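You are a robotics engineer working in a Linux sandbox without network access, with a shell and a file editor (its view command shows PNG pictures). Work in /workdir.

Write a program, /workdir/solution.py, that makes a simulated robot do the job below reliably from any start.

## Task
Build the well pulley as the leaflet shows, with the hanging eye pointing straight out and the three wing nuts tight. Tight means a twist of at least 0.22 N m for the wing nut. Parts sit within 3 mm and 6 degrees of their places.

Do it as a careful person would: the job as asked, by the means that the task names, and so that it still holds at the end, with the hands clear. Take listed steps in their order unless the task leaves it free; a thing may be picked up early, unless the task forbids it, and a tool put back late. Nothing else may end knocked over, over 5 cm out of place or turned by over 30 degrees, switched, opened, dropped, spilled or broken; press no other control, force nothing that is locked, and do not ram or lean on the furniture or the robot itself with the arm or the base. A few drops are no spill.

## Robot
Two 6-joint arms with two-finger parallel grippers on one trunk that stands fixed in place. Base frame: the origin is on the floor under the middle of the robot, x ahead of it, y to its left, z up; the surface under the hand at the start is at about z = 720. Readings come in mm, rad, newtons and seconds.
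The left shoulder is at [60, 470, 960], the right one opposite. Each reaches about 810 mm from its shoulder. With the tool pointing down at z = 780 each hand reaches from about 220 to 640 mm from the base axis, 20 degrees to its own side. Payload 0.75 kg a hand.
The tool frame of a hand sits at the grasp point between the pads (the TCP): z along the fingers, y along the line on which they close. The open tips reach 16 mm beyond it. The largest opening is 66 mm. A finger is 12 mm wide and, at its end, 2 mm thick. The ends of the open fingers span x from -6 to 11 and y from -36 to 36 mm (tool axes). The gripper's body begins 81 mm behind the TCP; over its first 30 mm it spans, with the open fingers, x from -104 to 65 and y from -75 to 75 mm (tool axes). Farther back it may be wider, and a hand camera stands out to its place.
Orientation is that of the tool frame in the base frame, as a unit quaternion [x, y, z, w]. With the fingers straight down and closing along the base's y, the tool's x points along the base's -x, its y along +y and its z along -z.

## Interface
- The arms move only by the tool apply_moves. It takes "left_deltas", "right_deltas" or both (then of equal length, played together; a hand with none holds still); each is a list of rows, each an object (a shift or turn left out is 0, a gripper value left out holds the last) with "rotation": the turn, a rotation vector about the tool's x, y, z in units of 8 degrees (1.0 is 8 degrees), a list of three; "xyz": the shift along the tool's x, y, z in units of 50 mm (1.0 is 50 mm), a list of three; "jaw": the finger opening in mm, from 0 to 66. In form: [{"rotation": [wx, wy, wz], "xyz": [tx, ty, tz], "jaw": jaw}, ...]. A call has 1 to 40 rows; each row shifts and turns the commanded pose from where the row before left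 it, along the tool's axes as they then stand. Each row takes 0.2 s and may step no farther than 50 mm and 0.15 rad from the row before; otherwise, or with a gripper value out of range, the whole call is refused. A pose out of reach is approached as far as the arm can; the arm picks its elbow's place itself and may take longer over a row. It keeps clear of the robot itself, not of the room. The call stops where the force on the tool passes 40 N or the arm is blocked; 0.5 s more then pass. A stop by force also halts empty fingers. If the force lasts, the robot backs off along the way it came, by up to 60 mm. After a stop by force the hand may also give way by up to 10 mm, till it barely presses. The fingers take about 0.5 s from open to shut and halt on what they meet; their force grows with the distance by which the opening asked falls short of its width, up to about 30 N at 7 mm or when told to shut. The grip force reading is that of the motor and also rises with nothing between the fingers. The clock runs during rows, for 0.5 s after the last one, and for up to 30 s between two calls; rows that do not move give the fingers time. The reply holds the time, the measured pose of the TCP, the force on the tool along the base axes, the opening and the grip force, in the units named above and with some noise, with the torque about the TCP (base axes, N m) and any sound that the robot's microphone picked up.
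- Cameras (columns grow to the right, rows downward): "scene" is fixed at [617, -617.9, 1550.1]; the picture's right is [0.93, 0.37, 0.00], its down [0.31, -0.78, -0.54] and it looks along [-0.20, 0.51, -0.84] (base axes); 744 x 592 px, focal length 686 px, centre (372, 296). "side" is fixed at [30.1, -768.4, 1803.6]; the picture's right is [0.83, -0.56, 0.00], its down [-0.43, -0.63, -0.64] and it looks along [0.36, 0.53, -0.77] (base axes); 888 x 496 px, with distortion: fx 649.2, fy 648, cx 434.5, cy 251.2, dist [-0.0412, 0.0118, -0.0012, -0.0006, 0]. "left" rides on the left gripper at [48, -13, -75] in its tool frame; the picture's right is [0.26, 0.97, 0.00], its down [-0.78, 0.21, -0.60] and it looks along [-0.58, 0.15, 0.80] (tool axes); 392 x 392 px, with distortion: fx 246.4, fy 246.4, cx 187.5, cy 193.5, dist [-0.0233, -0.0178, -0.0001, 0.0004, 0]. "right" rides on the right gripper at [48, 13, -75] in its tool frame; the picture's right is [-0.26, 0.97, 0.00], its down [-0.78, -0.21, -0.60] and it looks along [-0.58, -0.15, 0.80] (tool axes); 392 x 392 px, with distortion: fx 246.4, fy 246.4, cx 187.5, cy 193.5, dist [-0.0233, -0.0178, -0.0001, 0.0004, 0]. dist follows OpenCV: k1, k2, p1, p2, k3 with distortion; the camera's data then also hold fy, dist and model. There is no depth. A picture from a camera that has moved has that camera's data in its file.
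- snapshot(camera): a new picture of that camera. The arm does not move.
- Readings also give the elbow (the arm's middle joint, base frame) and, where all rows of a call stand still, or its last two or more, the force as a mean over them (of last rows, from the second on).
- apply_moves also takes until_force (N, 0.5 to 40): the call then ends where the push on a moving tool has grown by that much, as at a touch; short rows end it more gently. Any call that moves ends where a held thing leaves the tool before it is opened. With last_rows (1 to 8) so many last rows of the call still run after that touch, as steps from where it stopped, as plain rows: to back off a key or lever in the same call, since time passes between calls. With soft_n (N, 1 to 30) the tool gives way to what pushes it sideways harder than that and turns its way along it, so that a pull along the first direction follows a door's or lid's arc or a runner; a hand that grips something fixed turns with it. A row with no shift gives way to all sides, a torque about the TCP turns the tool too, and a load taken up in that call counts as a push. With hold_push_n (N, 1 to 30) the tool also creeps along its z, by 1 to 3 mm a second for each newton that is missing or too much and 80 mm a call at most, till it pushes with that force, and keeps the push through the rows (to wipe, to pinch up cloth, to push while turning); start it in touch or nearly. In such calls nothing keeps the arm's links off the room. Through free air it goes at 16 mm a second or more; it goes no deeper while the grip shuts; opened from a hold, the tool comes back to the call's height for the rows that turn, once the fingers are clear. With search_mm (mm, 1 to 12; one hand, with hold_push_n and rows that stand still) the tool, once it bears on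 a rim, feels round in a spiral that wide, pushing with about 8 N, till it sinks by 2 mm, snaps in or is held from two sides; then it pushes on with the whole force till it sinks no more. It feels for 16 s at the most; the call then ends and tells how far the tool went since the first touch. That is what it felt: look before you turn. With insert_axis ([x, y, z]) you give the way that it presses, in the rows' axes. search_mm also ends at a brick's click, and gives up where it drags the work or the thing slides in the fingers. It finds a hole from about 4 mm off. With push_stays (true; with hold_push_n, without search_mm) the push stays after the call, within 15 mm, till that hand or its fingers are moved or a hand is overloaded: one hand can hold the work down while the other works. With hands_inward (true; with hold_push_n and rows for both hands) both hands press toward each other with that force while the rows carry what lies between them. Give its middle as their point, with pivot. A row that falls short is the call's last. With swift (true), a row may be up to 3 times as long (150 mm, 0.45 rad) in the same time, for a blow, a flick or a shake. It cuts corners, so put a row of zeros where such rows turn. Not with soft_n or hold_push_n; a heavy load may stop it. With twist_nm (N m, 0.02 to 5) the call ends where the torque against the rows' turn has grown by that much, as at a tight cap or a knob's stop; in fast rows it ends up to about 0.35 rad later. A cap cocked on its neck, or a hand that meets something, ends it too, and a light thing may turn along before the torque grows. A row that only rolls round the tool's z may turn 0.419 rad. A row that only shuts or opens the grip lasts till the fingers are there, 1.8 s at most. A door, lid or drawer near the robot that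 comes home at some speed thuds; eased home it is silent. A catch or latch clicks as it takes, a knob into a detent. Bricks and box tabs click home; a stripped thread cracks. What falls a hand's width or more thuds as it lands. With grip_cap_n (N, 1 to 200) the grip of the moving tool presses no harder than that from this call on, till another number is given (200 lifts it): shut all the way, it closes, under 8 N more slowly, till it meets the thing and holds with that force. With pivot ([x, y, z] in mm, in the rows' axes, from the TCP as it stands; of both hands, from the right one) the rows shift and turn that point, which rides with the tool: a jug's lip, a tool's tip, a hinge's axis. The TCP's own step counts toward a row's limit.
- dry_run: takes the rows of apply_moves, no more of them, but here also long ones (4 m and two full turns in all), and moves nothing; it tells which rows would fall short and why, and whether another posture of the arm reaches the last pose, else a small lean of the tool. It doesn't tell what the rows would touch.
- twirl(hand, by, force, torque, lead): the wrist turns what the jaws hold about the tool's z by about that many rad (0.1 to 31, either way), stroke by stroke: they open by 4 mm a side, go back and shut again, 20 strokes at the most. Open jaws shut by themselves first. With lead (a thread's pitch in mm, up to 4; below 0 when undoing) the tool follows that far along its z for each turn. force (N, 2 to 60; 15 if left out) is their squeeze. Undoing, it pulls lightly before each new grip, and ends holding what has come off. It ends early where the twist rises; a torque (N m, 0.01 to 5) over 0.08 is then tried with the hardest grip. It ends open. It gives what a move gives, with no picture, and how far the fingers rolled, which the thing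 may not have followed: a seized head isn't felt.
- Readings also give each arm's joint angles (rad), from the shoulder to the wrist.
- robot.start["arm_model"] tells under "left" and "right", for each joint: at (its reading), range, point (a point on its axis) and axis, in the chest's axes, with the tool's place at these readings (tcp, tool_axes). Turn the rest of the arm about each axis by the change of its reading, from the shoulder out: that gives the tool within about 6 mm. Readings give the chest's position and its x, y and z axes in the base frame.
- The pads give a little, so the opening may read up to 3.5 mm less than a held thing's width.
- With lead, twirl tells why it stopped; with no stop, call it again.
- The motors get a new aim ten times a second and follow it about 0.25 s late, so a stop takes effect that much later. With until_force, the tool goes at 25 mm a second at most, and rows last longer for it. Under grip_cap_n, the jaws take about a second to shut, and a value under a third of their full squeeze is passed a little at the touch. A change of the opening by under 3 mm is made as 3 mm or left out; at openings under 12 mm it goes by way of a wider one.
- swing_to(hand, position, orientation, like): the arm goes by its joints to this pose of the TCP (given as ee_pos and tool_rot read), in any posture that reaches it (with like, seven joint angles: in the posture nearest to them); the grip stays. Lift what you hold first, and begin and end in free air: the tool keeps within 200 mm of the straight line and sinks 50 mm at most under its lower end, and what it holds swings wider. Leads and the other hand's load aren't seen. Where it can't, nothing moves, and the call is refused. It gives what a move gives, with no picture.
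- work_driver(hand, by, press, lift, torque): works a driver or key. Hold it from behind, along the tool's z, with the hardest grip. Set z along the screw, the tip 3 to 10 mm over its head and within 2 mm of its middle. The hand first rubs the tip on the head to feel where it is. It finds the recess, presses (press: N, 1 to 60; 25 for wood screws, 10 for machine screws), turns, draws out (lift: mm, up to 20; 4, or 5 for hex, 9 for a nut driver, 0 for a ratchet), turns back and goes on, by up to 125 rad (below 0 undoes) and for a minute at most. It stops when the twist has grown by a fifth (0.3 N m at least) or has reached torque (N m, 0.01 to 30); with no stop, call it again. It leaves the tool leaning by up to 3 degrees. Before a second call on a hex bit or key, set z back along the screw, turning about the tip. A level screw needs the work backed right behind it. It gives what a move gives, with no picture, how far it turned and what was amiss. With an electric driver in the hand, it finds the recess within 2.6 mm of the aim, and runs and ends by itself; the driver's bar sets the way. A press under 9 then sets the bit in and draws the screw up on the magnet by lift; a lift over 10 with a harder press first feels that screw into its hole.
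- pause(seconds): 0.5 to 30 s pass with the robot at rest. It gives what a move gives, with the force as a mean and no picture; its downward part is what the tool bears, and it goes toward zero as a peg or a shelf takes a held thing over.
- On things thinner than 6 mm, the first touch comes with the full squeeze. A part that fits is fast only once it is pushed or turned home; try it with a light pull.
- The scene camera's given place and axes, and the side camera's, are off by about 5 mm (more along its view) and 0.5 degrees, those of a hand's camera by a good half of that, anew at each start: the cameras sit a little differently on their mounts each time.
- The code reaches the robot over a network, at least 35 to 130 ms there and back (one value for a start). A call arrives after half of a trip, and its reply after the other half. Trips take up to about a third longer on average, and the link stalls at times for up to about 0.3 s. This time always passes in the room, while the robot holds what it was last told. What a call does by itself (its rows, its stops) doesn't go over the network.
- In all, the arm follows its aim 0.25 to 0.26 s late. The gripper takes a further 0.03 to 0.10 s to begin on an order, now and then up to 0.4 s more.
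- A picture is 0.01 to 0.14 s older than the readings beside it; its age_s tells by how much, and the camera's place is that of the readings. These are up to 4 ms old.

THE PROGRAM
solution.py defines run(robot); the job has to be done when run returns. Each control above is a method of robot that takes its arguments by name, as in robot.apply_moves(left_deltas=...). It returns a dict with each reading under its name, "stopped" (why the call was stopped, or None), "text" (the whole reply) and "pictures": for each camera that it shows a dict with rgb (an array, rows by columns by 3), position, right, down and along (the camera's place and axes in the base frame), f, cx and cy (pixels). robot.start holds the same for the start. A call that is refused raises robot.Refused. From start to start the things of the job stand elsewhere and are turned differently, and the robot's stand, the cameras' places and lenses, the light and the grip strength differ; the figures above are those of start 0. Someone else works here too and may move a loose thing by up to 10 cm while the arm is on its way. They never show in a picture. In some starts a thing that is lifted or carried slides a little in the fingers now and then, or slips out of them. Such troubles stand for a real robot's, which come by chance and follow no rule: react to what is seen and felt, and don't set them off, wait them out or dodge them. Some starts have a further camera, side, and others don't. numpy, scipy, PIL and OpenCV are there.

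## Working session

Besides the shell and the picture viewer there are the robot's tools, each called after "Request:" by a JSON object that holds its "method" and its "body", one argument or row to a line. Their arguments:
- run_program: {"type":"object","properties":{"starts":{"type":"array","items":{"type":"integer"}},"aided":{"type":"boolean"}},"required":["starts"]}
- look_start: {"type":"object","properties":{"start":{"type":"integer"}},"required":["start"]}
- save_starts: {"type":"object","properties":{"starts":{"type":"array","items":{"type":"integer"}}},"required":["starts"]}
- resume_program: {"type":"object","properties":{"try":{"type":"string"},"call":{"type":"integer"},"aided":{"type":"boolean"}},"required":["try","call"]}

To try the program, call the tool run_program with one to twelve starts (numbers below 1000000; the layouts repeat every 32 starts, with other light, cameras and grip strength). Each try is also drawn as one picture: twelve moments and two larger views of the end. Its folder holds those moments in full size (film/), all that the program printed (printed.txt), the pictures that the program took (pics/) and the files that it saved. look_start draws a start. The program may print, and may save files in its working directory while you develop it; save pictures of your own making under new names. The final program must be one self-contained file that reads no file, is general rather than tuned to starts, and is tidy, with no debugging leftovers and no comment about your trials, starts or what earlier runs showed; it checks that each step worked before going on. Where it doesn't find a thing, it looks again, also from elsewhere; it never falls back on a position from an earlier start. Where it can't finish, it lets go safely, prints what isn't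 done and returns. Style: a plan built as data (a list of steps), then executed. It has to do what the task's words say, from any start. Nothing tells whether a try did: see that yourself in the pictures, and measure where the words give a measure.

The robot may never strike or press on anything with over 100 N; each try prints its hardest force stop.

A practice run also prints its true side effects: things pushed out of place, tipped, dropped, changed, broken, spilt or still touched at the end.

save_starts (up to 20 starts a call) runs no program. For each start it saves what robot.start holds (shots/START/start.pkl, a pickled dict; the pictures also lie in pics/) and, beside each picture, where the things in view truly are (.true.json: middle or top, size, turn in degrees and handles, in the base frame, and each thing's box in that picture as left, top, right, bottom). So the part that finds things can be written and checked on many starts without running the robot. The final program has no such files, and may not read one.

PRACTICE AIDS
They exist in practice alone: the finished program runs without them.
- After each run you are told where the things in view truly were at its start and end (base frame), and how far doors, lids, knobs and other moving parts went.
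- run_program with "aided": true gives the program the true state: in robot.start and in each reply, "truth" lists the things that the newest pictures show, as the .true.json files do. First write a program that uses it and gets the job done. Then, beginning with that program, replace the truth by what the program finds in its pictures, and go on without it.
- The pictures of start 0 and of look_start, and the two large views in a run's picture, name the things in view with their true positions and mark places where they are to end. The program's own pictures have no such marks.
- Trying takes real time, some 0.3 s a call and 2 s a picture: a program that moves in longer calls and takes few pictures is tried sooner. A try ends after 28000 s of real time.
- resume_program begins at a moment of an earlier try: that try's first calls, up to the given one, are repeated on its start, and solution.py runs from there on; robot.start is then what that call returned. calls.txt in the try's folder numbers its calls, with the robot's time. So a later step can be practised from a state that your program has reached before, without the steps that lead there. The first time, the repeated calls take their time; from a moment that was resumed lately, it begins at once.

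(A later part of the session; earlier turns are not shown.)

```bash
cd /workdir; cat src/p6_finding.py src/p7_scout.py
```

```text
# ------------------------------------------------------------------------------------------------------- finding

@dataclass(frozen=True)
class Looks:
    """A part's material, and how it comes to rest: turns about its x and y and the period of its yaw, in degrees."""
    tint: str
    rests: tuple


LOOKS = {
    "studded strap": Looks("pale", ((0, 0, 180),)),
    "drilled strap": Looks("pale", ((0, 0, 180),)),
    "wheel": Looks("red", ((0, 0, 90), (12, 0, 360))),
    "eye": Looks("black", ((0, 5, 360), (0, 19, 360), (90, -15, 360))),
    "washer": Looks("pale", ((0, 0, 1),)),
    "bush": Looks("brass", ((0, 0, 1), (90, 0, 180))),
    "sleeve": Looks("black", ((0, 0, 1), (90, 0, 180))),
    "nut": Looks("grey", ((0, 0, 180), (85, 0, 360), (117, 0, 360), (170, 0, 360))),
}
GROUNDS = {"mat": "rubber", "parts board": "wood", "wheel board": "wood"}
# The red wheels on the leaflet: across it, up along it, half width and half height.
PRINTED_WHEELS = [(152, 239, 28, 18), (-152, 120, 33, 19), (-59, 133, 25, 18), (43, 130, 24, 18), (146, 125, 23, 13),
                  (-112, 52, 34, 24), (87, 76, 26, 10), (87, 28, 26, 10)]


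def turns(vectors):
    """The rotation matrices of many rotation vectors."""
    angles = norm(vectors, axis=1)[:, None, None]
    K = cross(np.eye(3), unit(vectors)[:, None])
    return np.eye(3) + np.sin(angles) * K + (1 - np.cos(angles)) * K @ K


def spread_directions(count):
    heights = 1 - (2 * np.arange(count) + 1) / count
    return np.array([level(2.39996 * i) * np.sqrt(1 - h * h) + Z * h for i, h in enumerate(heights)])


def climb(judge, pose, centre, steps, rounds=7):
    """Improves a pose by trying ever smaller changes to it; judge scores a stack of poses."""
    random = np.random.default_rng(0)
    for shrink in 0.75 ** np.arange(rounds):
        twists = random.normal(size=(120, 6)) * vec(*steps) * shrink
        R = turns(twists[:, 3:]) @ pose.R
        scores = judge(Pose(pose.out(centre) + twists[:, :3] - R @ centre, R))
        twist = twists[np.argsort(scores)[-10:]].mean(0)
        pose = pose.turned(rot(twist[3:]), pose.out(centre)).shifted(twist[:3])
    return pose


class Overhead(View):
    """A view as if its camera had looked straight down. Its layers hold the evidence for edges and materials."""

    HEIGHT = TABLE + 10

    def __init__(self, view, cell, corner, size):
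        eye = view.pose.p
        rise = eye[2] - self.HEIGHT
        xs, ys = (corner[i] + cell * np.arange(size[i]) for i in (0, 1))
        ground = np.dstack([*np.meshgrid(xs, ys[::-1]), np.full(size[::-1], self.HEIGHT)])
        super().__init__(view.name, {
            "rgb": sample(view.rgb, view.pixels(ground)), "position": eye, "right": X, "down": -Y, "along": -Z,
            "f": rise / cell, "cx": (eye[0] - xs[0]) / cell + 0.5, "cy": (ys[-1] - eye[1]) / cell + 0.5}, None, None)
        slant = norm(ground - eye, axis=2) / rise
        self.free &= view.shows(ground) & (slant < 1.9)
        self.weight = cv2.erode(self.free, np.ones((3, 3))) * np.minimum(1, 1.6 / slant ** 2)
        self.tints = {material: self.tint(material) for material in TINTS}
        clutter = cv2.blur(self.ridges().mean(0), (15, 15))
        coded = np.clip(self.colour * 80 + 40, 0, 255).astype(np.uint8)
        stands_out = ramp(norm(coded - cv2.medianBlur(coded, int(30 / cell) * 2 + 1).astype(np.float32), axis=2), 6, 14)
        materials = [tint * (1 if material == "pale" else stands_out) - 0.6 for material, tint in self.tints.items()]
        self.layers = np.rint(100 * self.weight * np.array([*(self.ridges() - 0.15 - clutter), *materials])).astype(np.int8)
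        self._ridges = self.colour = None

    def cover(self, shape, pose):
        """Takes away the evidence that a known thing accounts for."""
        covered = np.zeros_like(self.free)
        for solid in shape.solids:
            corners = pose.out(solid)
            corners[:, 2] = np.minimum(corners[:, 2], self.pose.p[2] - 20)
            cv2.fillConvexPoly(covered, cv2.convexHull(np.rint(self.pixels(corners)).astype(np.int32)), 1)
        covered = cv2.dilate(covered, np.ones((3, 3))) > 0
        self.layers[:, covered] = -12 * self.weight[covered]
        for tint in self.tints.values():
            tint[covered] = 0

    def pixels(self, points):
        offsets = points - self.pose.p
        return offsets[..., :2] * (self.f * (-1, 1)) / offsets[..., 2:] + self.middle


class Sketch:
    """A part's outline from all sides, as a fixed number of points, and some points inside it."""

    SIDES = spread_directions(400)
    POINTS = 56

    def __init__(self, kind):
        self.shape, self.looks = SHAPES[kind], LOOKS[kind]
        self.outlines = np.full((len(self.SIDES), 2, self.POINTS, 3), np.nan)
        inside = np.random.default_rng(0).uniform(self.shape.corners.min(0), self.shape.corners.max(0), (4000, 3))
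        self.core = inside[(self.shape.distance(inside) < -1.2) & (norm(inside[:, :2], axis=1) > 6)][:20]
        self.rests = [rot(Z * yaw) @ rot(Y * pitch * DEG) @ rot(X * tilt * DEG) for tilt, pitch, period in self.looks.rests
                      for yaw in np.arange(0, period * DEG, 4 / self.shape.radius)]
        leans = [rot(vec(x, y, 0) * DEG) for x in (-18, 0, 18) for y in (-18, 0, 18)] if self.shape.radius < 50 else [np.eye(3)]
        self.leanings = [rest @ lean for rest in self.rests for lean in leans]

    def resting(self, turns, levels):
        """The poses, with the centre over the origin, in which the part's lowest point has these heights."""
        R = np.array(turns)
        lowest = (R[:, 2] @ (self.shape.corners - self.shape.centre).T).min(1)
        return Pose(np.vstack([np.outer(TABLE + height - lowest, Z) - R @ self.shape.centre for height in levels]),
                    np.tile(R, (len(levels), 1, 1)))

    def _outlines_from(self, sides):
        for side in np.unique(sides[np.isnan(self.outlines[sides, 0, 0, 0])]):
            points, tangents, outward, lengths = self.shape.outline(self.shape.centre + 300 * self.SIDES[side])
            shares = np.cumsum(lengths * norm(cross(tangents, self.SIDES[side]), axis=1) * (1 + outward.any(1)))
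            picked = np.searchsorted(shares, (np.arange(self.POINTS) + 0.5) / self.POINTS * shares[-1])
            self.outlines[side] = points[picked], points[picked] + tangents[picked]
        return self.outlines[sides]

    def cells(self, overhead, poses):
        """The layer, row and column at which each point of the sketch lies, for a stack of poses."""
        sights = overhead.pose.p - poses.p - poses.R @ self.shape.centre
        outlines = self._outlines_from((np.einsum("kj,kji->ki", sights, poses.R) @ self.SIDES.T).argmax(1))
        onward = poses.R.transpose(0, 2, 1)
        pixels, ahead = (overhead.pixels(outlines[:, i] @ onward + poses.p[:, None]) for i in (0, 1))
        along = ahead - pixels
        bins = np.rint(np.arctan2(along[..., 0], -along[..., 1]) * BINS / np.pi).astype(int) % BINS
        pixels = np.rint(np.hstack([pixels, overhead.pixels(self.core @ onward + poses.p[:, None])])).astype(int)
        tint = np.full((len(bins), len(self.core)), BINS + list(TINTS).index(self.looks.tint))
        return np.hstack([bins, tint]), pixels[..., 1], pixels[..., 0]


SKETCHES = {kind: Sketch(kind) for kind in LOOKS}


@dataclass
class Sighting:
    """A pose at which pictures seem to show a part, and how clearly they do."""
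    pose: Pose
    merit: float


class Search:
    """A search of some views over a rectangle of the table, from corner low to corner high."""

    TILE = 32

    def __init__(self, views, low, high, cell, margin=130):
        self.cell, self.low = cell, vec(*low[:2])
        self.tiles = np.ceil((vec(*high[:2]) - self.low) / cell / self.TILE).astype(int)
        self.margin = int(margin / cell)
        self.size = self.tiles * self.TILE + 2 * self.margin
        self.overheads = [Overhead(view, cell, self.low - self.margin * cell, self.size) for view in views]
        self.taken = []

    def cover(self, shape, pose):
        self.taken.append((shape, pose))
        for overhead in self.overheads:
            overhead.cover(shape, pose)

    def ground(self, column, row):
        return np.r_[self.low + self.cell * (vec(column, self.size[1] - 1 - row) - self.margin), 0]

    def find_ground(self, kind, low_y, high_y):
        """The likeliest pose of the mat or a board between two values of y, and how well the pictures bear it out."""
        tint, size = GROUNDS[kind], np.ptp(SHAPES[kind].corners, axis=0)[:2]
        weights = sum(overhead.weight for overhead in self.overheads)
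        gap = cv2.getStructuringElement(cv2.MORPH_ELLIPSE, (int(30 / self.cell) * 2 + 1,) * 2)
        shares = sum(overhead.weight * (cv2.morphologyEx(overhead.tints[tint], cv2.MORPH_CLOSE, gap) - 0.5)
                     for overhead in self.overheads) / (weights + 0.3)
        steps = np.arange(-int(norm(size) / 2 / self.cell) - 8, int(norm(size) / 2 / self.cell) + 9) * self.cell
        offsets = np.dstack(np.meshgrid(steps, -steps))
        ys = self.ground(0, 0)[1] - self.cell * np.arange(self.size[1])[:, None]
        found = []
        for yaw in np.arange(-135, -44, 3) * DEG:
            beyond = (np.abs(offsets @ rot(Z * yaw)[:2, :2]) - size / 2).max(2)
            kernel = np.where(np.abs(beyond) < 20, -np.sign(beyond), 0.2 * (beyond < 0))
            scores = cv2.filter2D(shares, -1, kernel / np.abs(kernel).sum(), borderType=cv2.BORDER_CONSTANT)
            scores *= (ys > low_y) & (ys < high_y)
            row, column = np.unravel_index(scores.argmax(), scores.shape)
            found.append(Sighting(flat(self.ground(column, row) + Z * TABLE, yaw), 2 * scores[row, column]))
        return max(found, key=lambda sighting: sighting.merit)

    def _lookup(self, sketch, poses):
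        """The summed evidence for each of a stack of poses, and the number of pictures that show it."""
        evidence, witnesses = np.zeros((2, len(poses.p)))
        for overhead in self.overheads:
            layers, rows, columns = sketch.cells(overhead, poses)
            rows, columns = np.clip(rows, 0, self.size[1] - 1), np.clip(columns, 0, self.size[0] - 1)
            evidence += overhead.layers[layers, rows, columns].mean(1) / 100
            witnesses += overhead.weight[rows, columns].mean(1)
        return evidence, witnesses

    def _sweep(self, sketch, poses):
        """For each tile the best of some poses, at the best place in it, with its evidence."""
        half, found = self.TILE // 2, []
        witnesses = cv2.blur(sum(overhead.weight for overhead in self.overheads), (int(sketch.shape.radius / self.cell),) * 2)
        for i, j in np.ndindex(*self.tiles):
            column, row = self.margin + vec(i, j).astype(int) * self.TILE + half
            placed = poses.shifted(self.ground(column, row))
            scores = np.zeros((len(poses.p), self.TILE, self.TILE), np.int32)
            for overhead in self.overheads:
                if overhead.weight[row - half:row + half, column - half:column + half].mean() > 0.1:
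                    windows = np.lib.stride_tricks.sliding_window_view(overhead.layers, (self.TILE,) * 2, (1, 2))
                    layers, rows, columns = sketch.cells(overhead, placed)
                    rows, columns = (np.clip(index - half, 0, limit - 1)
                                     for index, limit in zip((rows, columns), windows.shape[1:]))
                    for point in range(0, layers.shape[1], 8):
                        some = np.s_[:, point:point + 8]
                        scores += windows[layers[some], rows[some], columns[some]].sum(1, dtype=np.int16)
            scores = scores / (1 + witnesses[row - half:row + half, column - half:column + half])
            for top, left in ((0, 0), (0, half), (half, 0), (half, half)):
                quarter = scores[:, top:top + half, left:left + half]
                k, r, c = np.unravel_index(quarter.argmax(), quarter.shape)
                found.append((quarter[k, r, c], placed[k].shifted(vec(left + c - half, half - top - r, 0) * self.cell)))
        return [pose for _, pose in sorted(found, key=lambda each: -each[0])]

    def refine(self, kind, pose):
        sketch = SKETCHES[kind]
        steps = vec(1.2, 1.2, 1.8, *[2 / sketch.shape.radius] * 3) * max(self.cell, 1)
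        pose = climb(lambda poses: self._lookup(sketch, poses)[0], pose, sketch.shape.centre, steps)
        # A straight edge or a plain patch bears out a shifted pose as well; a part doesn't.
        shifted = pose.shifted(np.array([Z * 0] + [level(a) * 0.35 * sketch.shape.radius for a in np.arange(24) * 15 * DEG]))
        evidence, witnesses = self._lookup(sketch, Pose(shifted.p, np.tile(pose.R, (25, 1, 1))))
        return Sighting(pose, (evidence[0] - 0.6 * max(evidence[1:].max(), 0)) / (witnesses[0] + 1))

    def sightings(self, kind, count, levels, leaning=False):
        """The likeliest poses of a kind of part with its lowest point about so high over the table, best first."""
        sketch, found = SKETCHES[kind], []
        for pose in self._sweep(sketch, sketch.resting(sketch.leanings if leaning else sketch.rests, levels))[:6 * count]:
            if len(found) < count and not overlaps(kind, pose, self.taken + [(sketch.shape, each.pose) for each in found]):
                found.append(self.refine(kind, pose))
        return sorted(found, key=lambda sighting: -sighting.merit)


def overlaps(kind, pose, pairs):
    """Whether a part at a pose would take up the place of one of some (shape, pose) pairs."""
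    own, core = SHAPES[kind], pose.out(SKETCHES[kind].core)
    return any((shape.distance(where.into(core)) < 1.5).mean() > 0.3
               or shape is own and norm((where.out(own.centre) - pose.out(own.centre))[:2]) < 0.6 * min(own.radius, 25)
               for shape, where in pairs)


def find_leaflet(views):
    """The pose of the leaflet, from the red wheels printed on it, and how well the pictures bear it out."""
    rings = [(u + scale * a * np.cos(turn), w + scale * b * np.sin(turn), sign) for scale, sign in ((0.65, 1), (1.7, -1))
             for u, w, a, b in PRINTED_WHEELS for turn in np.arange(6) * np.pi / 3]
    across, up, signs = np.array(rings).T
    points = np.outer(across, X) + np.outer(up, vec(0, np.sin(30 * DEG), np.cos(30 * DEG)))
    reds = [cv2.GaussianBlur(view.tint("red") * view.free, (0, 0), 2) for view in views]

    def judge(poses):
        placed = points @ poses.R.transpose(0, 2, 1) + poses.p[:, None]
        return sum(sample(red, view.pixels(placed)) @ signs for view, red in zip(views, reds)) * 2 / len(points)

    poses = stack([flat((x, y, TABLE), yaw * DEG) for x in range(480, 760, 10) for y in range(-230, 260, 12)
                   for yaw in range(-110, -60, 10)])
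    pose = climb(judge, poses[judge(poses).argmax()], Z * 0, (8, 8, 0, 0, 0, 0.07), 10)
    return Sighting(pose, judge(pose[None])[0])


KINDS = ["mat", "parts board", "wheel board", "leaflet", "studded strap", "drilled strap", "wheel", "eye", "washer",
         "washer", "bush", "sleeve", "nut", "nut", "nut"]
HOMES = {"mat": KINDS[4:5], "wheel board": KINDS[5:7], "parts board": KINDS[7:]}
# Places from which the left hand surveys the table (the right one mirrors them): x, y, yaw and tilt in degrees.
RASTERS = [[(410, 430, -10, -5), (440, 290, 30, -5), (320, 270, -20, -5), (320, 110, 10, -5), (440, 120, -30, -5),
            (390, 150, -25, 22)],
           [(310, 430, 20, -5), (450, 380, -50, -10), (380, 250, 0, 10), (450, 190, 50, -10), (340, 40, -10, 5),
            (420, 60, 0, 22)]]
WORK_AREA = vec(250, -540), vec(690, 520)
LOW_LEVELS, HIGH_LEVELS = (1, 8, 16), (25, 35, 47)
PLAIN = 0.12        # the merit from which a sighting counts


class Scout(Rig):
    """Moves the hands about the room and finds the things in it."""

    def __init__(self, robot):
        super().__init__(robot, KINDS)
        self.mat, self.parts_board, self.wheel_board, self.leaflet, self.base = self.tracker.things[:5]
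        self.shunned = []

    def all(self, kind):
        return [thing for thing in self.tracker.things if thing.kind == kind]

    def held(self, hand):
        return next((thing for thing in self.tracker.known() if thing.holder is hand), None)

    def assembly(self):
        return [self.base] + [thing for thing in self.tracker.known() if thing.holder is self.base]

    def assembly_support(self):
        """How much of the outline of the studded strap and its parts the last pictures bore out."""
        parts = self.assembly()
        return sum(part.shown * part.support for part in parts) / (1 + sum(part.shown for part in parts))

    def others(self, but):
        """The known things, but for one and what it carries."""
        return [thing for thing in self.tracker.known() if but is None or but not in (thing, thing.holder)]

    def room(self, *without):
        """The known things. Beyond them to both sides, the table is taken to be cluttered."""
        things = [thing for thing in self.tracker.known() if not isinstance(thing.holder, Hand)]
        pairs = [(thing.shape, self.where(thing)) for thing in things if thing not in without]
        for side, board in ((1, self.wheel_board), (-1, self.parts_board)):
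            if board.pose is not None:
                edge = max(side * board.pose.p[1] + 90, *(side * self.where(thing).p[1] for thing in things)) + 110
                pairs.append((SHAPES["clutter"], flat((board.pose.p[0] + 200, side * edge, TABLE), np.pi * (side < 0))))
        return Room(pairs, self.shunned)

    # Moving about

    def go(self, hand, q, jaw=None):
        thing = self.held(hand)
        self.follow(hand, plan_way(hand, self.room(), q, thing and (thing.shape, thing.pose)), jaw)

    def park(self, hand):
        home = vec(0.25 if hand is self.right else -0.25, -0.25, 2.0, 0, 1.35, 0)
        if np.abs(hand.q - home).max() > 0.15:
            self.go(hand, home)

    def travel(self, hand, tool, jaw=None):
        """Takes a hand to a pose, with the other one out of the way."""
        self.park(self.left if hand is self.right else self.right)
        q = hand.solve(tool)
        if not hand.reaches(q):
            raise Trouble(f"the {hand.name} hand cannot reach {tool.p.round()}")
        self.go(hand, q, jaw)

    def rise(self, hand, height):
        """Lifts a hand straight up, and draws it in where the arm would come out straight."""
        goal = hand.tool.shifted(Z * height)
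        for _ in range(12):
            if hand.reaches(hand.solve(goal)):
                break
            goal = goal.shifted(-Z * height / 20 - 2 * level(hand.q[0]))
        self.straight(hand, goal, 6)
        if hand.tool.p[2] < goal.p[2] - 8:
            self.straight(hand, goal, 6)

    # Finding

    def look_at(self, points, distance, but=None, hands=None):
        """Pictures of some points, each from another side; they also correct what is known of the other things."""
        views, sights = [], []
        for point in points:
            hand, tool, sight = plan_look(hands or self.hands.values(), self.room(but), point, distance, sights[-2:])
            if hand is not None:
                self.travel(hand, tool, None if self.held(hand) else 66)
                views.append(self.look(hand, self.others(but)))
                sights.append(sight)
        return views

    def look_over(self, centre, but=None):
        corners = [vec(centre[0] + x, centre[1] + y, TABLE + 10) for x, y in ((-70, -70), (70, -70), (70, 70), (-70, 70), (0, 0))]
        return self.look_at(corners, 215, but)

    def raster(self, number):
        views = []
        for hand, side in ((self.left, 1), (self.right, -1)):
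            for x, y, yaw, tilt in RASTERS[number % len(RASTERS)]:
                self.travel(hand, Pose(vec(x, side * y, 930), hand_axes(side * yaw * DEG, tilt * DEG)), 66)
                views.append(self.view(hand))
        return views

    def search(self, views, low, high, cell, but=None):
        search = Search(views, low, high, cell)
        for thing in self.others(but):
            if thing.kind not in GROUNDS and not isinstance(thing.holder, Hand):
                search.cover(thing.shape, self.where(thing))
        return search

    def find_grounds(self, views):
        """Finds the boards, which calibrate the arms, and then the leaflet and the mat."""
        def accept(thing, sighting, least, doubt):
            if sighting.merit < least:
                raise Trouble(f"the {thing.kind} is not to be seen")
            self.tracker.put(thing, sighting.pose, vec(doubt, doubt, 0.1, 0.001, 0.001, doubt / 180))

        search = Search(views, *WORK_AREA, 4, 60)
        accept(self.parts_board, search.find_ground("parts board", -500, -50), 0.3, 20)
        accept(self.wheel_board, search.find_ground("wheel board", 50, 500), 0.3, 20)
        self.tracker.update(views, [self.parts_board, self.wheel_board], rough=True)
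        if min(self.parts_board.support, self.wheel_board.support) < 0.6:
            raise Trouble("the pictures do not agree on where the boards are")
        accept(self.leaflet, find_leaflet(views), 0.7, 0)
        search = Search(views, *WORK_AREA, 4, 60)
        search.cover(self.leaflet.shape, self.leaflet.pose)
        accept(self.mat, search.find_ground("mat", -200, 200), 0.3, 8)
        for name in ("right", "left"):
            self.tracker.update([view for view in views if view.name == name], [self.mat])
        self.tracker.update(views, [])
        accept(self.leaflet, find_leaflet(views), 0.7, 0)

    def adopt(self, thing, pose, views):
        """Starts to track a thing that has been sighted."""
        spread = vec(1, 1, 1, *[1.2 / thing.shape.radius] * 3)
        if thing.shape.radius < 30 and min(pose.tilt, np.pi - pose.tilt * (thing.kind != "nut")) < 22 * DEG:
            pose = pose.turned(swing(pose.axis, Z * np.sign(pose.axis[2])), pose.out(thing.shape.centre))
            spread[3:5] = 0.015
        if thing is self.base:
            pose = pose @ flat(Z * 0, np.pi * (pose.yaw > 0))
            if self.on_mat(pose):
                pose, spread[2:5] = flat((*pose.p[:2], TABLE + 5), pose.yaw), (0.1, 0.001, 0.001)
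        self.tracker.put(thing, pose, spread, seen_by=min(views, key=lambda view: norm(view.pose.p - pose.p)))

    def on_mat(self, pose):
        ends = self.mat.pose.into(pose.out(np.outer((-PITCH, PITCH), X)))
        return bool(np.all(np.abs(ends[:, :2]) < (132, 75)) and pose.tilt < 3 * DEG and pose.p[2] < TABLE + 8.5)

    def find_parts(self, things, views, low, high, levels=LOW_LEVELS):
        """Searches pictures for those of some things that are missing."""
        search = self.search(views, low, high, 1.5)
        for kind in dict.fromkeys(thing.kind for thing in things):
            missing = [thing for thing in things if thing.kind == kind and thing.pose is None]
            for sighting in search.sightings(kind, 2 * len(missing) + 3, levels) if missing else []:
                if missing and sighting.merit > PLAIN and not overlaps(kind, sighting.pose, search.taken):
                    self.adopt(missing.pop(), sighting.pose, views)
                    search.cover(SHAPES[kind], sighting.pose)

    def survey(self):
        """Finds the mat, the boards, the leaflet and the parts about them."""
        for number in range(3):
            views = self.raster(number)
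            saved = self.tracker.state()
            try:
                self.find_grounds(views)
                break
            except Trouble:
                self.tracker.restore(saved)
                if number == 2:
                    raise
        for home, kinds in HOMES.items():
            centre = self.all(home)[0].pose.p
            near = views + (self.look_over(centre) if home == "parts board" else [])
            self.tracker.update(views, [])
            self.find_parts([thing for thing in self.tracker.things if thing.kind in kinds], near,
                            centre - (165, 165, 0), centre + (165, 165, 0))
        for thing in self.tracker.things:
            if thing.pose is None:
                self.locate(thing)

    def inspect(self, thing):
        """Looks closely where a loose thing is thought to be, and takes its pose anew. False if it isn't there."""
        centre, radius = thing.pose.out(thing.shape.centre), thing.shape.radius
        lowest = thing.pose.out(thing.shape.corners)[:, 2].min() - TABLE
        views = []
        for count in (2, 1):
            views += self.look_at([centre] * (len(views) + count), 130 + radius, thing)[len(views):]
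            if not views:
                break
            search = self.search(views, centre - 23, centre + 23, 0.75 if radius < 30 else 1.5, thing)
            found = search.sightings(thing.kind, 4, [max(lowest + change, 0) for change in (-4, 1)], leaning=True)
            if found and found[0].merit > PLAIN:
                self.adopt(thing, found[0].pose, views)
                self.tracker.update(views, [thing])
                if thing.support > 0.4:
                    return True
        thing.pose = None
        return False

    def locate(self, thing):
        """Makes sure where a loose thing is: where it was last seen, near there or anywhere on the table."""
        last = None if thing.pose is None else thing.pose.p
        if last is not None and self.inspect(thing):
            return
        for number in range(last is None, 3):
            views = self.raster(number) if number else self.look_over(last)
            area = WORK_AREA if number else (last - 165, last + 165)
            for levels in (LOW_LEVELS, HIGH_LEVELS):
                for sighting in self.search(views, *area, 1.5).sightings(thing.kind, 6, levels)[:2]:
                    if sighting.merit > 0.7 * PLAIN:
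                        self.adopt(thing, sighting.pose, views)
                        if self.inspect(thing):
                            return
        raise Trouble(f"the {thing.kind} is nowhere to be seen")
```

```bash
cd /workdir; cat src/p8_handling.py src/p9a_building.py
```

```text
# ------------------------------------------------------------------------------------------------------ handling

SLIDE = vec(3, 0.3, 3, 0.03, 0.25, 0.05)     # how far a held thing may have slid in the fingers


class Handler(Scout):
    """Takes things and sets them down."""

    def lower(self, hand, goal, point, step=2.0, slack=(0.25, 1.0, 0.8 * DEG)):
        """Lowers a point of the tool to its place at goal, till it is there or bears on something.

        Returns how far above its place the point has stayed.
        """
        def height():
            return (hand.tool.out(point) - goal.out(point))[2]

        forces, push = [], 0.0
        for _ in range(80):
            before = height()
            if before < 0.6:
                break
            wanted = min(step, before) + push
            self.follow(hand, [hand.correction(goal.shifted(Z * (before - wanted)), point, slack)], free=False)
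            moved = before - height()
            if moved > 0.4 * min(step, before):
                forces.append(hand.force[2])
                if not push:
                    hand.learn(hand.sent, moved)
                push = 0.5 * push if moved < step else 0.0
            elif push > 12 or (push > 1 and hand.force[2] > max(np.median(forces or [4]), 2) + 4):
                break
            else:
                push += 1.6
        return height()

    def reach_for(self, hand, thing, tool, opening, depth, sink=0.0):
        """Brings the open fingers from above to a pose that tool() gives anew after each picture of a thing.

        Depth is how far the thing stands up between the fingers; they may sink a little more to meet the ground.
        """
        def above(height):
            goal = tool()
            return goal.shifted(unit(Z - goal.R[:, 1] * goal.R[2, 1]) * height)

        def watch():
            self.look(hand)
            if (self.assembly_support() if thing.holder else thing.support if thing.shown else 1) < 0.33:
                raise Trouble(f"the {thing.kind} is not where it was seen")

        self.travel(hand, above(max(depth, 10) + 22), opening)
        watch()
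        self.straight(hand, above(depth + 5), 8)
        watch()
        self.settle(hand, above(depth + 4), PAD, (0.8, 2), 3)
        if self.lower(hand, above(0), PAD, 3.0) > 3:
            self.shunned.append(tool())
            raise Trouble(f"the fingers met something on their way to the {thing.kind}")
        self.settle(hand, above(0), PAD, (0.9, 1.2), 3, free=False)
        if sink:
            self.lower(hand, above(-sink), PAD, 1.5)
        self.look(hand)

    def take(self, thing, plan, lift=45):
        hand, grip = plan.hand, plan.grip
        thing.pose = thing.origin = thing.pose @ plan.like

        def tool():
            return (thing.pose @ grip.tool).shifted(Z * plan.rise)

        depth = thing.pose.out(thing.shape.corners)[:, 2].max() - tool().out(Z * 16)[2]
        self.reach_for(hand, thing, tool, grip.openings[1], depth, min(plan.rise, 1.2))
        self.set_jaw(hand, 0)
        if abs(hand.width + 1 - grip.width) > 3.5:
            self.shunned.append(tool())
            width = hand.width
            self.set_jaw(hand, grip.openings[1])
            raise Trouble(f"the fingers shut to {width} mm on the {thing.kind}")
        held = hand.tool.inv() @ thing.pose
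        middle = held.out(grip.tool.out(PAD))
        held = held.turned(swing(held.R @ grip.tool.R[:, 1], Y), middle).shifted(-Y * middle[1])
        self.tracker.put(thing, held, (0.7, 0.4, 0.7, 0.015, 0.04, 0.015), hand)
        hand.gripped = hand.width
        hand.unsettle()
        self.rise(hand, lift)
        self.check_hold(hand, thing)

    def still_holds(self, hand):
        return hand.width > max(hand.gripped - 5, 2)

    def check_hold(self, hand, thing):
        """Looks at a held thing, which may have slid in the fingers or out of them."""
        if not self.still_holds(hand):
            raise Trouble(f"the {thing.kind} has slipped out of the fingers")
        self.tracker.doubt(thing, (0.3, 0.05, 0.3, 0.003, 0.015, 0.003))
        if thing is not self.base:
            self.tracker.doubt(self.base, (0.4, 0.4, 0, 0, 0, 0.003))
        view, before, fits = self.view(hand), self.tracker.state(), []
        for slid in (0, 1, 2.5):
            self.tracker.restore(before)
            self.tracker.doubt(thing, SLIDE * slid)
            self.tracker.update([view])
            fits.append((thing.support - 0.04 * slid, self.tracker.state()))
            if thing.support > 0.8:
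                break
        self.tracker.restore(max(fits, key=lambda fit: fit[0])[1])
        if thing.support < 0.33:
            raise Trouble(f"the {thing.kind} has turned in the fingers")

    def held_grip(self, hand, thing):
        return Grip(thing.pose.inv(), hand.gripped + 1)

    def let_go(self, hand, thing):
        self.tracker.put(thing, self.where(thing), (1.5, 1.5, 1, 0.02, 0.02, 0.03))
        self.set_jaw(hand, min(hand.gripped + 1 + SPARE, 66))
        hand.unsettle()

    def set_down(self, hand, thing, goals, lift=40):
        leave = plan_leaving(hand, self.room(), self.held_grip(hand, thing), goals)
        if leave is None:
            raise Trouble(f"the hand finds no place for the {thing.kind} as it holds it")

        def tool(height):
            return goals.poses[leave.index].shifted(Z * height) @ thing.pose.inv()

        self.travel(hand, tool(lift))
        self.check_hold(hand, thing)
        self.straight(hand, tool(8), 6)
        self.settle(hand, tool(7), thing.pose.out(thing.shape.centre), (2, 2), 2)
        self.lower(hand, tool(-2), thing.pose.out(thing.shape.centre))
        self.let_go(hand, thing)
        self.rise(hand, 45)

    def plan(self, thing, goals, limit=12.0):
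        return plan_transfer(self.hands.values(), self.room(thing), thing.kind, thing.pose, goals, limit)

    def spots_for(self, thing):
        """Some free places on the mat and the boards."""
        grounds = [(ground.shape, ground.pose) for ground in (self.mat, self.parts_board, self.wheel_board)]
        spots = free_spots(self.room(thing), grounds, max(thing.shape.radius, 24))
        return spots[::1 + len(spots) // 45]

    def put_away(self, hand, thing):
        """Sets a held thing down on a free place, or else where it came from."""
        tilts = {0: 0, 90: 1.5, 117: 2} if thing.kind == "nut" else {0: 0, 90: 0} if thing.shape.radius < 30 else {0: 0}
        back = Goals(thing.origin @ likes(thing.kind), np.zeros(len(likes(thing.kind).p)), 6)
        for goals in (goals_at(self.spots_for(thing), thing.kind, tilts), back):
            if plan_leaving(hand, self.room(), self.held_grip(hand, thing), goals):
                return self.set_down(hand, thing, goals)
        place = thing.origin.out(thing.shape.centre) - self.where(thing).out(thing.shape.centre)
        goal = hand.tool.shifted(place)
        self.travel(hand, goal.shifted(Z * 45))
        self.lower(hand, goal, PAD, 3.0)
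        self.let_go(hand, thing)

    def recover(self):
        """Brings both hands into free air, empty."""
        for hand in self.hands.values():
            thing = self.held(hand)
            if thing and not self.still_holds(hand):
                self.drop(thing)
            elif not thing and hand.grip_force > 5:
                self.set_jaw(hand, min(hand.width + SPARE, 66))
            if hand.tool.p[2] < TABLE + 100:
                self.rise(hand, max(TABLE + 110 - hand.tool.p[2], 30))
            if self.held(hand):
                self.put_away(hand, thing)

    def drop(self, thing):
        """Takes a thing to have fallen straight down."""
        pose = self.where(thing)
        fall = pose.out(thing.shape.corners)[:, 2].min() - self.room(thing).height(pose.out(thing.shape.centre))
        self.tracker.put(thing, pose.shifted(-Z * fall), (5, 5, 5, 0.3, 0.3, 0.3))


# ------------------------------------------------------------------------------------------------------ building

@dataclass(frozen=True)
class Seat:
    """Where a part belongs, in the studded strap's axes: along it, and over its foot."""
    kind: str
    along: float
    height: float

    def pose(self, height=None, yaw=0.0):
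        return flat((self.along, 0, self.height if height is None else height), yaw)

    @property
    def reached(self):
        """The height to which the part slips by itself; a nut stops where its thread bears."""
        return STUD_TOP - 4 if self.kind == "nut" else self.height


LOW_WASHER, BUSH, WHEEL, HIGH_WASHER = Seat("washer", 0, 4), Seat("bush", 0, 8), Seat("wheel", 0, 8), Seat("washer", 0, 35)
SLEEVE, EYE, TOP_STRAP = Seat("sleeve", -PITCH, 4), Seat("eye", PITCH, 4), Seat("drilled strap", 0, 39)
NUTS = [Seat("nut", along, 43) for along in (PITCH, 0, -PITCH)]
SEATED = vec(0.4, 0.4, 0.4, 0.01, 0.01, 0.03)     # the doubt about a part on a stud
HOPS = [level(2.4 * i) * radius for i, radius in enumerate((0, 0, 0.7, 0.7, 0.7, 1.3, 1.3, 1.3, 1.3, 2, 2, 2, 2))]


class Stacker(Handler):
    """Puts the parts on the studs."""

    def __init__(self, robot):
        super().__init__(robot)
        self.seated = {}

    def stud(self, seat, height=STUD_TOP):
        return self.base.pose.out(seat.pose(height).p)

    def nearer_hand(self, point):
        return min(self.hands.values(), key=lambda hand: norm(point - hand.shoulder))

    # The studded strap

    def building_costs(self, poses):
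        """How awkward it is to build with the studded strap at each of some poses; infinite where it has no room."""
        studs = np.array([seat.pose(STUD_TOP).p for seat in NUTS]) @ poses.R.transpose(0, 2, 1) + poses.p[:, None]
        left, right = (least_tilts(hand, studs) / DEG for hand in self.hands.values())
        pulley = np.vstack([self.base.shape.cloud[::5]] + [seat.pose().out(SHAPES[seat.kind].cloud[::5]) for seat in (WHEEL, EYE)])
        points = pulley @ poses.R.transpose(0, 2, 1) + poses.p[:, None]
        free = np.all([(points[..., 2] - self.room(self.base).height(points + level(a) * 8)).min(1) > -1.5
                       for a in np.arange(4) * np.pi / 2], 0)
        turned = np.abs(np.arctan2(poses.R[:, 0, 0], -poses.R[:, 1, 0])) / DEG
        return np.where(free, np.minimum(left, right).max(1) + 0.3 * right.max(1) + 0.2 * left[:, 1] + 0.1 * turned, np.inf)

    def lay_out(self):
        """Sees that the studded strap lies flat on the mat, where both hands reach its studs."""
        places = [flat((x, y, 5), turn * DEG) for x in range(-48, 49, 8) for y in range(-58, 11, 17) for turn in range(-18, 19, 6)]
        places = stack([place for place in places if np.all(np.abs(place.out(np.outer((-PITCH, PITCH), X))[:, :2]) < (125, 60))])
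        for _ in range(3):
            self.locate(self.base)
            poses = self.mat.pose @ places
            costs = self.building_costs(poses)
            if self.on_mat(self.base.pose) and self.building_costs(self.base.pose[None])[0] <= costs.min() + 8:
                return
            goals = Goals(poses, (costs - costs.min()) / 4, 1.5)
            plan = self.plan(self.base, goals)
            if plan is None:
                raise Trouble("no grip takes the studded strap to the mat")
            self.take(self.base, plan, 20)
            self.set_down(plan.hand, self.base, goals, 20)
        raise Trouble("the studded strap does not stay where it is laid")

    # Bringing a part to its stud

    def seat_goals(self, seat):
        spins = {"eye": SPINS[:1], "drilled strap": SPINS[::12]}.get(seat.kind, SPINS)
        fall = {"washer": 8, "bush": 32, "sleeve": 34, "nut": 0}.get(seat.kind, 3)
        poses = self.base.pose @ seat.pose(seat.reached) @ spins
        return Goals(poses, np.zeros(len(spins.p)), fall)

    def rearrange(self, thing, seat):
        """Moves a part to a free place from which it is easier to fit, upright if one grip can do that."""
        spots = self.spots_for(thing)
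        reach = np.min([(least_tilts(hand, spots) ** 2 + least_tilts(hand, self.stud(seat)) ** 2) for hand in self.hands.values()], 0)
        upright = {0: 0, 12: 0.5, -12: 0.5, 24: 1.5, -24: 1.5} if thing.kind == "nut" else {0: 0}
        lying = {"nut": {90: 0, 117: 1}, "bush": {90: 0}, "sleeve": {90: 0}}.get(thing.kind)
        options = []
        for tilts, handicap in ((upright, 0), (lying, 3.5)) if lying else ((upright, 0),):
            goals = goals_at(spots, thing.kind, tilts)
            homeward = unit((self.right.shoulder - goals.poses.p) * (1, 1, 0))
            # A lying part is easiest to stand up with its top toward the shoulder.
            facing = 2 * (1 - (goals.poses.axis * homeward).sum(1)) * (tilts is lying)
            goals.costs += np.repeat(2 * reach, len(goals.costs) // max(len(spots), 1)) + facing + handicap
            plan = self.plan(thing, goals, min([16.0] + [plan.cost for plan, _ in options]))
            options += [(plan, goals)] if plan else []
        if not options:
            raise Trouble(f"no grip takes the {thing.kind} from where it lies")
        plan, goals = options[-1]
        self.take(thing, plan)
        self.set_down(plan.hand, thing, goals)

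    def fetch(self, seat):
        """Takes a loose part so that it can go on to its stud; returns the hand and the part."""
        loose = [thing for thing in self.all(seat.kind) if thing.holder is None]
        thing = min(loose, key=lambda each: each.tries + (4 if each.pose is None else each.pose.tilt / 4))
        thing.tries += 1
        for _ in range(4):
            self.locate(thing)
            plan = self.plan(thing, self.seat_goals(seat), 3.5 if seat.kind == "nut" and thing.pose.tilt > 0.5 else 7.0)
            if plan:
                self.take(thing, plan)
                return plan.hand, thing
            self.rearrange(thing, seat)
        raise Trouble(f"no grip takes the {thing.kind} to its stud")

    def put_on(self, hand, thing, seat):
        """Lowers a held part over its stud, and lets it go at its seat or as near to it as the hand can come."""
        leave = plan_leaving(hand, self.room(), self.held_grip(hand, thing), self.seat_goals(seat))
        if leave is None:
            raise Trouble(f"the hand cannot bring the {thing.kind} to its stud as it holds it")

        def tool(height):
            goal = self.seat_goals(seat).poses[leave.index]
            return Pose(self.stud(seat, height), goal.R) @ thing.pose.inv()

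        def foot():
            return self.base.pose.into(self.where(thing).p)[2]

        def watch():
            self.check_hold(hand, thing)
            if self.assembly_support() < 0.33:
                raise Trouble("the studded strap is not where it was seen")

        def enter(gate, hops):
            for aside in hops:
                watch()
                self.settle(hand, tool(gate + 2.5).shifted(aside), thing.pose.p, (0.55, 1.2), 7)
                self.lower(hand, tool(gate - 6).shifted(aside), thing.pose.p, 2.5, slack)
                watch()
                if foot() < gate - 2.4:
                    return True
                self.rise(hand, 6)
            return False

        slack = (0.25, 1.0, (0.3 if seat is TOP_STRAP else 0.8) * DEG)
        self.travel(hand, tool(STUD_TOP + 22))
        watch()
        self.straight(hand, tool(STUD_TOP + 8), 6)
        if not enter(STUD_TOP, HOPS):
            raise Trouble(f"the {thing.kind} does not go on to its stud")
        if seat is WHEEL:
            self.lower(hand, tool(HIGH_WASHER.height + 5), thing.pose.p, 3.5, slack)
            enter(HIGH_WASHER.height, HOPS[1:5])
        if seat.kind != "nut":
            self.lower(hand, tool(seat.height + leave.rise), thing.pose.p, 3.5, slack)
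        height, yaw = foot(), (self.base.pose.inv() @ self.where(thing)).yaw
        self.let_go(hand, thing)
        self.tracker.put(thing, seat.pose(seat.reached, yaw), SEATED, self.base)
        self.seated[seat] = thing
        self.rise(hand, STUD_TOP + 28 - height)

    # Checking and correcting what is on the studs

    def look_again(self):
        """Makes sure where the studded strap is, with what is on it."""
        if self.base.pose is not None:
            views = self.look_at([self.base.pose.p + Z * 25] * 2, 210, self.base)
            before, fits = self.tracker.state(), []
            for doubt in (2, 6, 12):
                self.tracker.restore(before)
                self.tracker.doubt(self.base, (doubt, doubt, 0, 0, 0, doubt / 70))
                self.tracker.update(views, self.assembly())
                fits.append((self.assembly_support(), self.tracker.state()))
            support, state = max(fits, key=lambda fit: fit[0])
            self.tracker.restore(state)
            if support > 0.5:
                return
        if self.mat.pose is not None:
            self.locate(self.base)

    def measure(self, seat, hand=None):
        """Finds how high on its stud a part is and how it is turned, in a picture from a hand or in two new ones.

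        False if the pictures do not show it there.
        """
        def evidence(height, yaw):
            edges = [edges_in(view, thing.shape, self.base.pose @ seat.pose(height, yaw), others) for view, others in scenes]
            found = sum(view.edge_support(each.pixels, each.normals) @ each.weights for view, each in zip(views, edges))
            return found / (40 + sum(each.weights.sum() for each in edges))

        thing = self.seated[seat]
        self.tracker.doubt(self.base, (1.5, 1.5, 0, 0, 0, 0.015))
        point = self.where(thing).out(thing.shape.centre)
        views = [self.look(hand, self.others(thing))] if hand else self.look_at([point] * 2, 130 + thing.shape.radius, thing)
        scenes = [(view, self.tracker.hiders(view, thing)) for view in views]
        height = expected = float(np.clip(thing.pose.p[2], seat.height, seat.reached))
        covered = TOP_STRAP in self.seated and seat.height < TOP_STRAP.height
        heights = [seat.height] if covered else [expected, *np.arange(seat.height, STUD_TOP + 1.5)]
        yaw, turns = thing.pose.yaw, {"eye": range(-90, 91, 2), "wheel": range(-45, 45, 4), "nut": range(-90, 90, 5)}.get(seat.kind)
        for _ in range(2 if turns else 1):
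            yaw += DEG * max(turns or [0], key=lambda turn: evidence(height, yaw + turn * DEG))
            height = max(heights, key=lambda each: evidence(each, yaw) * (1.25 if each == expected else 1))
        self.tracker.put(thing, seat.pose(height, yaw), SEATED, self.base)
        self.tracker.update(views, [thing])
        return thing.support > 0.36

    def press_home(self, seat):
        """Presses a part down its stud with the fingertips."""
        thing, hand = self.seated[seat], self.nearer_hand(self.stud(seat))
        length = thing.shape.corners[:, 2].max()
        top = max(thing.pose.p[2] + length, STUD_TOP) + 12
        tool = upright_tool(hand, self.stud(seat, top), self.base.pose.yaw, vec(3, 0, 16), 0)
        self.travel(hand, tool, 22 if seat is WHEEL else 11)
        self.look(hand)
        for aside in HOPS[1:5]:
            goal = Pose(self.stud(seat, seat.height + length - 1) + aside - tool.R @ vec(3, 0, 16), tool.R)
            if self.lower(hand, goal, Z * 16, 3.0) < 2.5:
                break
        self.rise(hand, top + 15 - seat.height - length)

    def fit(self, seat):
        """Puts a part on its stud, and sees that it has gone down to its seat."""
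        hand = None
        if seat not in self.seated:
            hand, thing = self.fetch(seat)
            self.put_on(hand, thing, seat)
        thing, highest = self.seated[seat], seat.reached + 2.2
        if hand and self.measure(seat, hand) and thing.pose.p[2] < highest:
            return
        for _ in range(3):
            if not self.measure(seat):
                break
            if thing.pose.p[2] < highest:
                return
            self.press_home(seat)
        del self.seated[seat]
        self.tracker.put(thing, self.where(thing), (2, 2, 2, 0.1, 0.1, 0.1))
        raise Trouble(f"the {thing.kind} is not seen on its seat")

    def aim_eye(self):
        """Turns the eye straight out, by closing the fingers on its ring where that should be."""
        eye = self.seated[EYE]
        for pinches in range(12):
            if not self.measure(EYE):
                raise Trouble("the eye is not seen on its seat")
            if abs(eye.pose.yaw) < min(1.5 + 1.2 * pinches, 4) * DEG:
                return
            yaw = eye.pose.yaw - np.clip(eye.pose.yaw, -9 * DEG, 9 * DEG)
            hand = self.nearer_hand(self.stud(EYE))

            def tool():
                ring = self.base.pose @ EYE.pose(yaw=yaw)
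                return upright_tool(hand, ring.out(vec(EYE_REACH, 0, 17.5)), ring.yaw, PAD, 0)

            self.reach_for(hand, eye, tool, 66, 30)
            self.set_jaw(hand, 41)
            self.set_jaw(hand, 60)
            self.rise(hand, 50)
            eye.pose = EYE.pose(eye.pose.p[2], yaw)
        raise Trouble("the eye does not stay straight")
```

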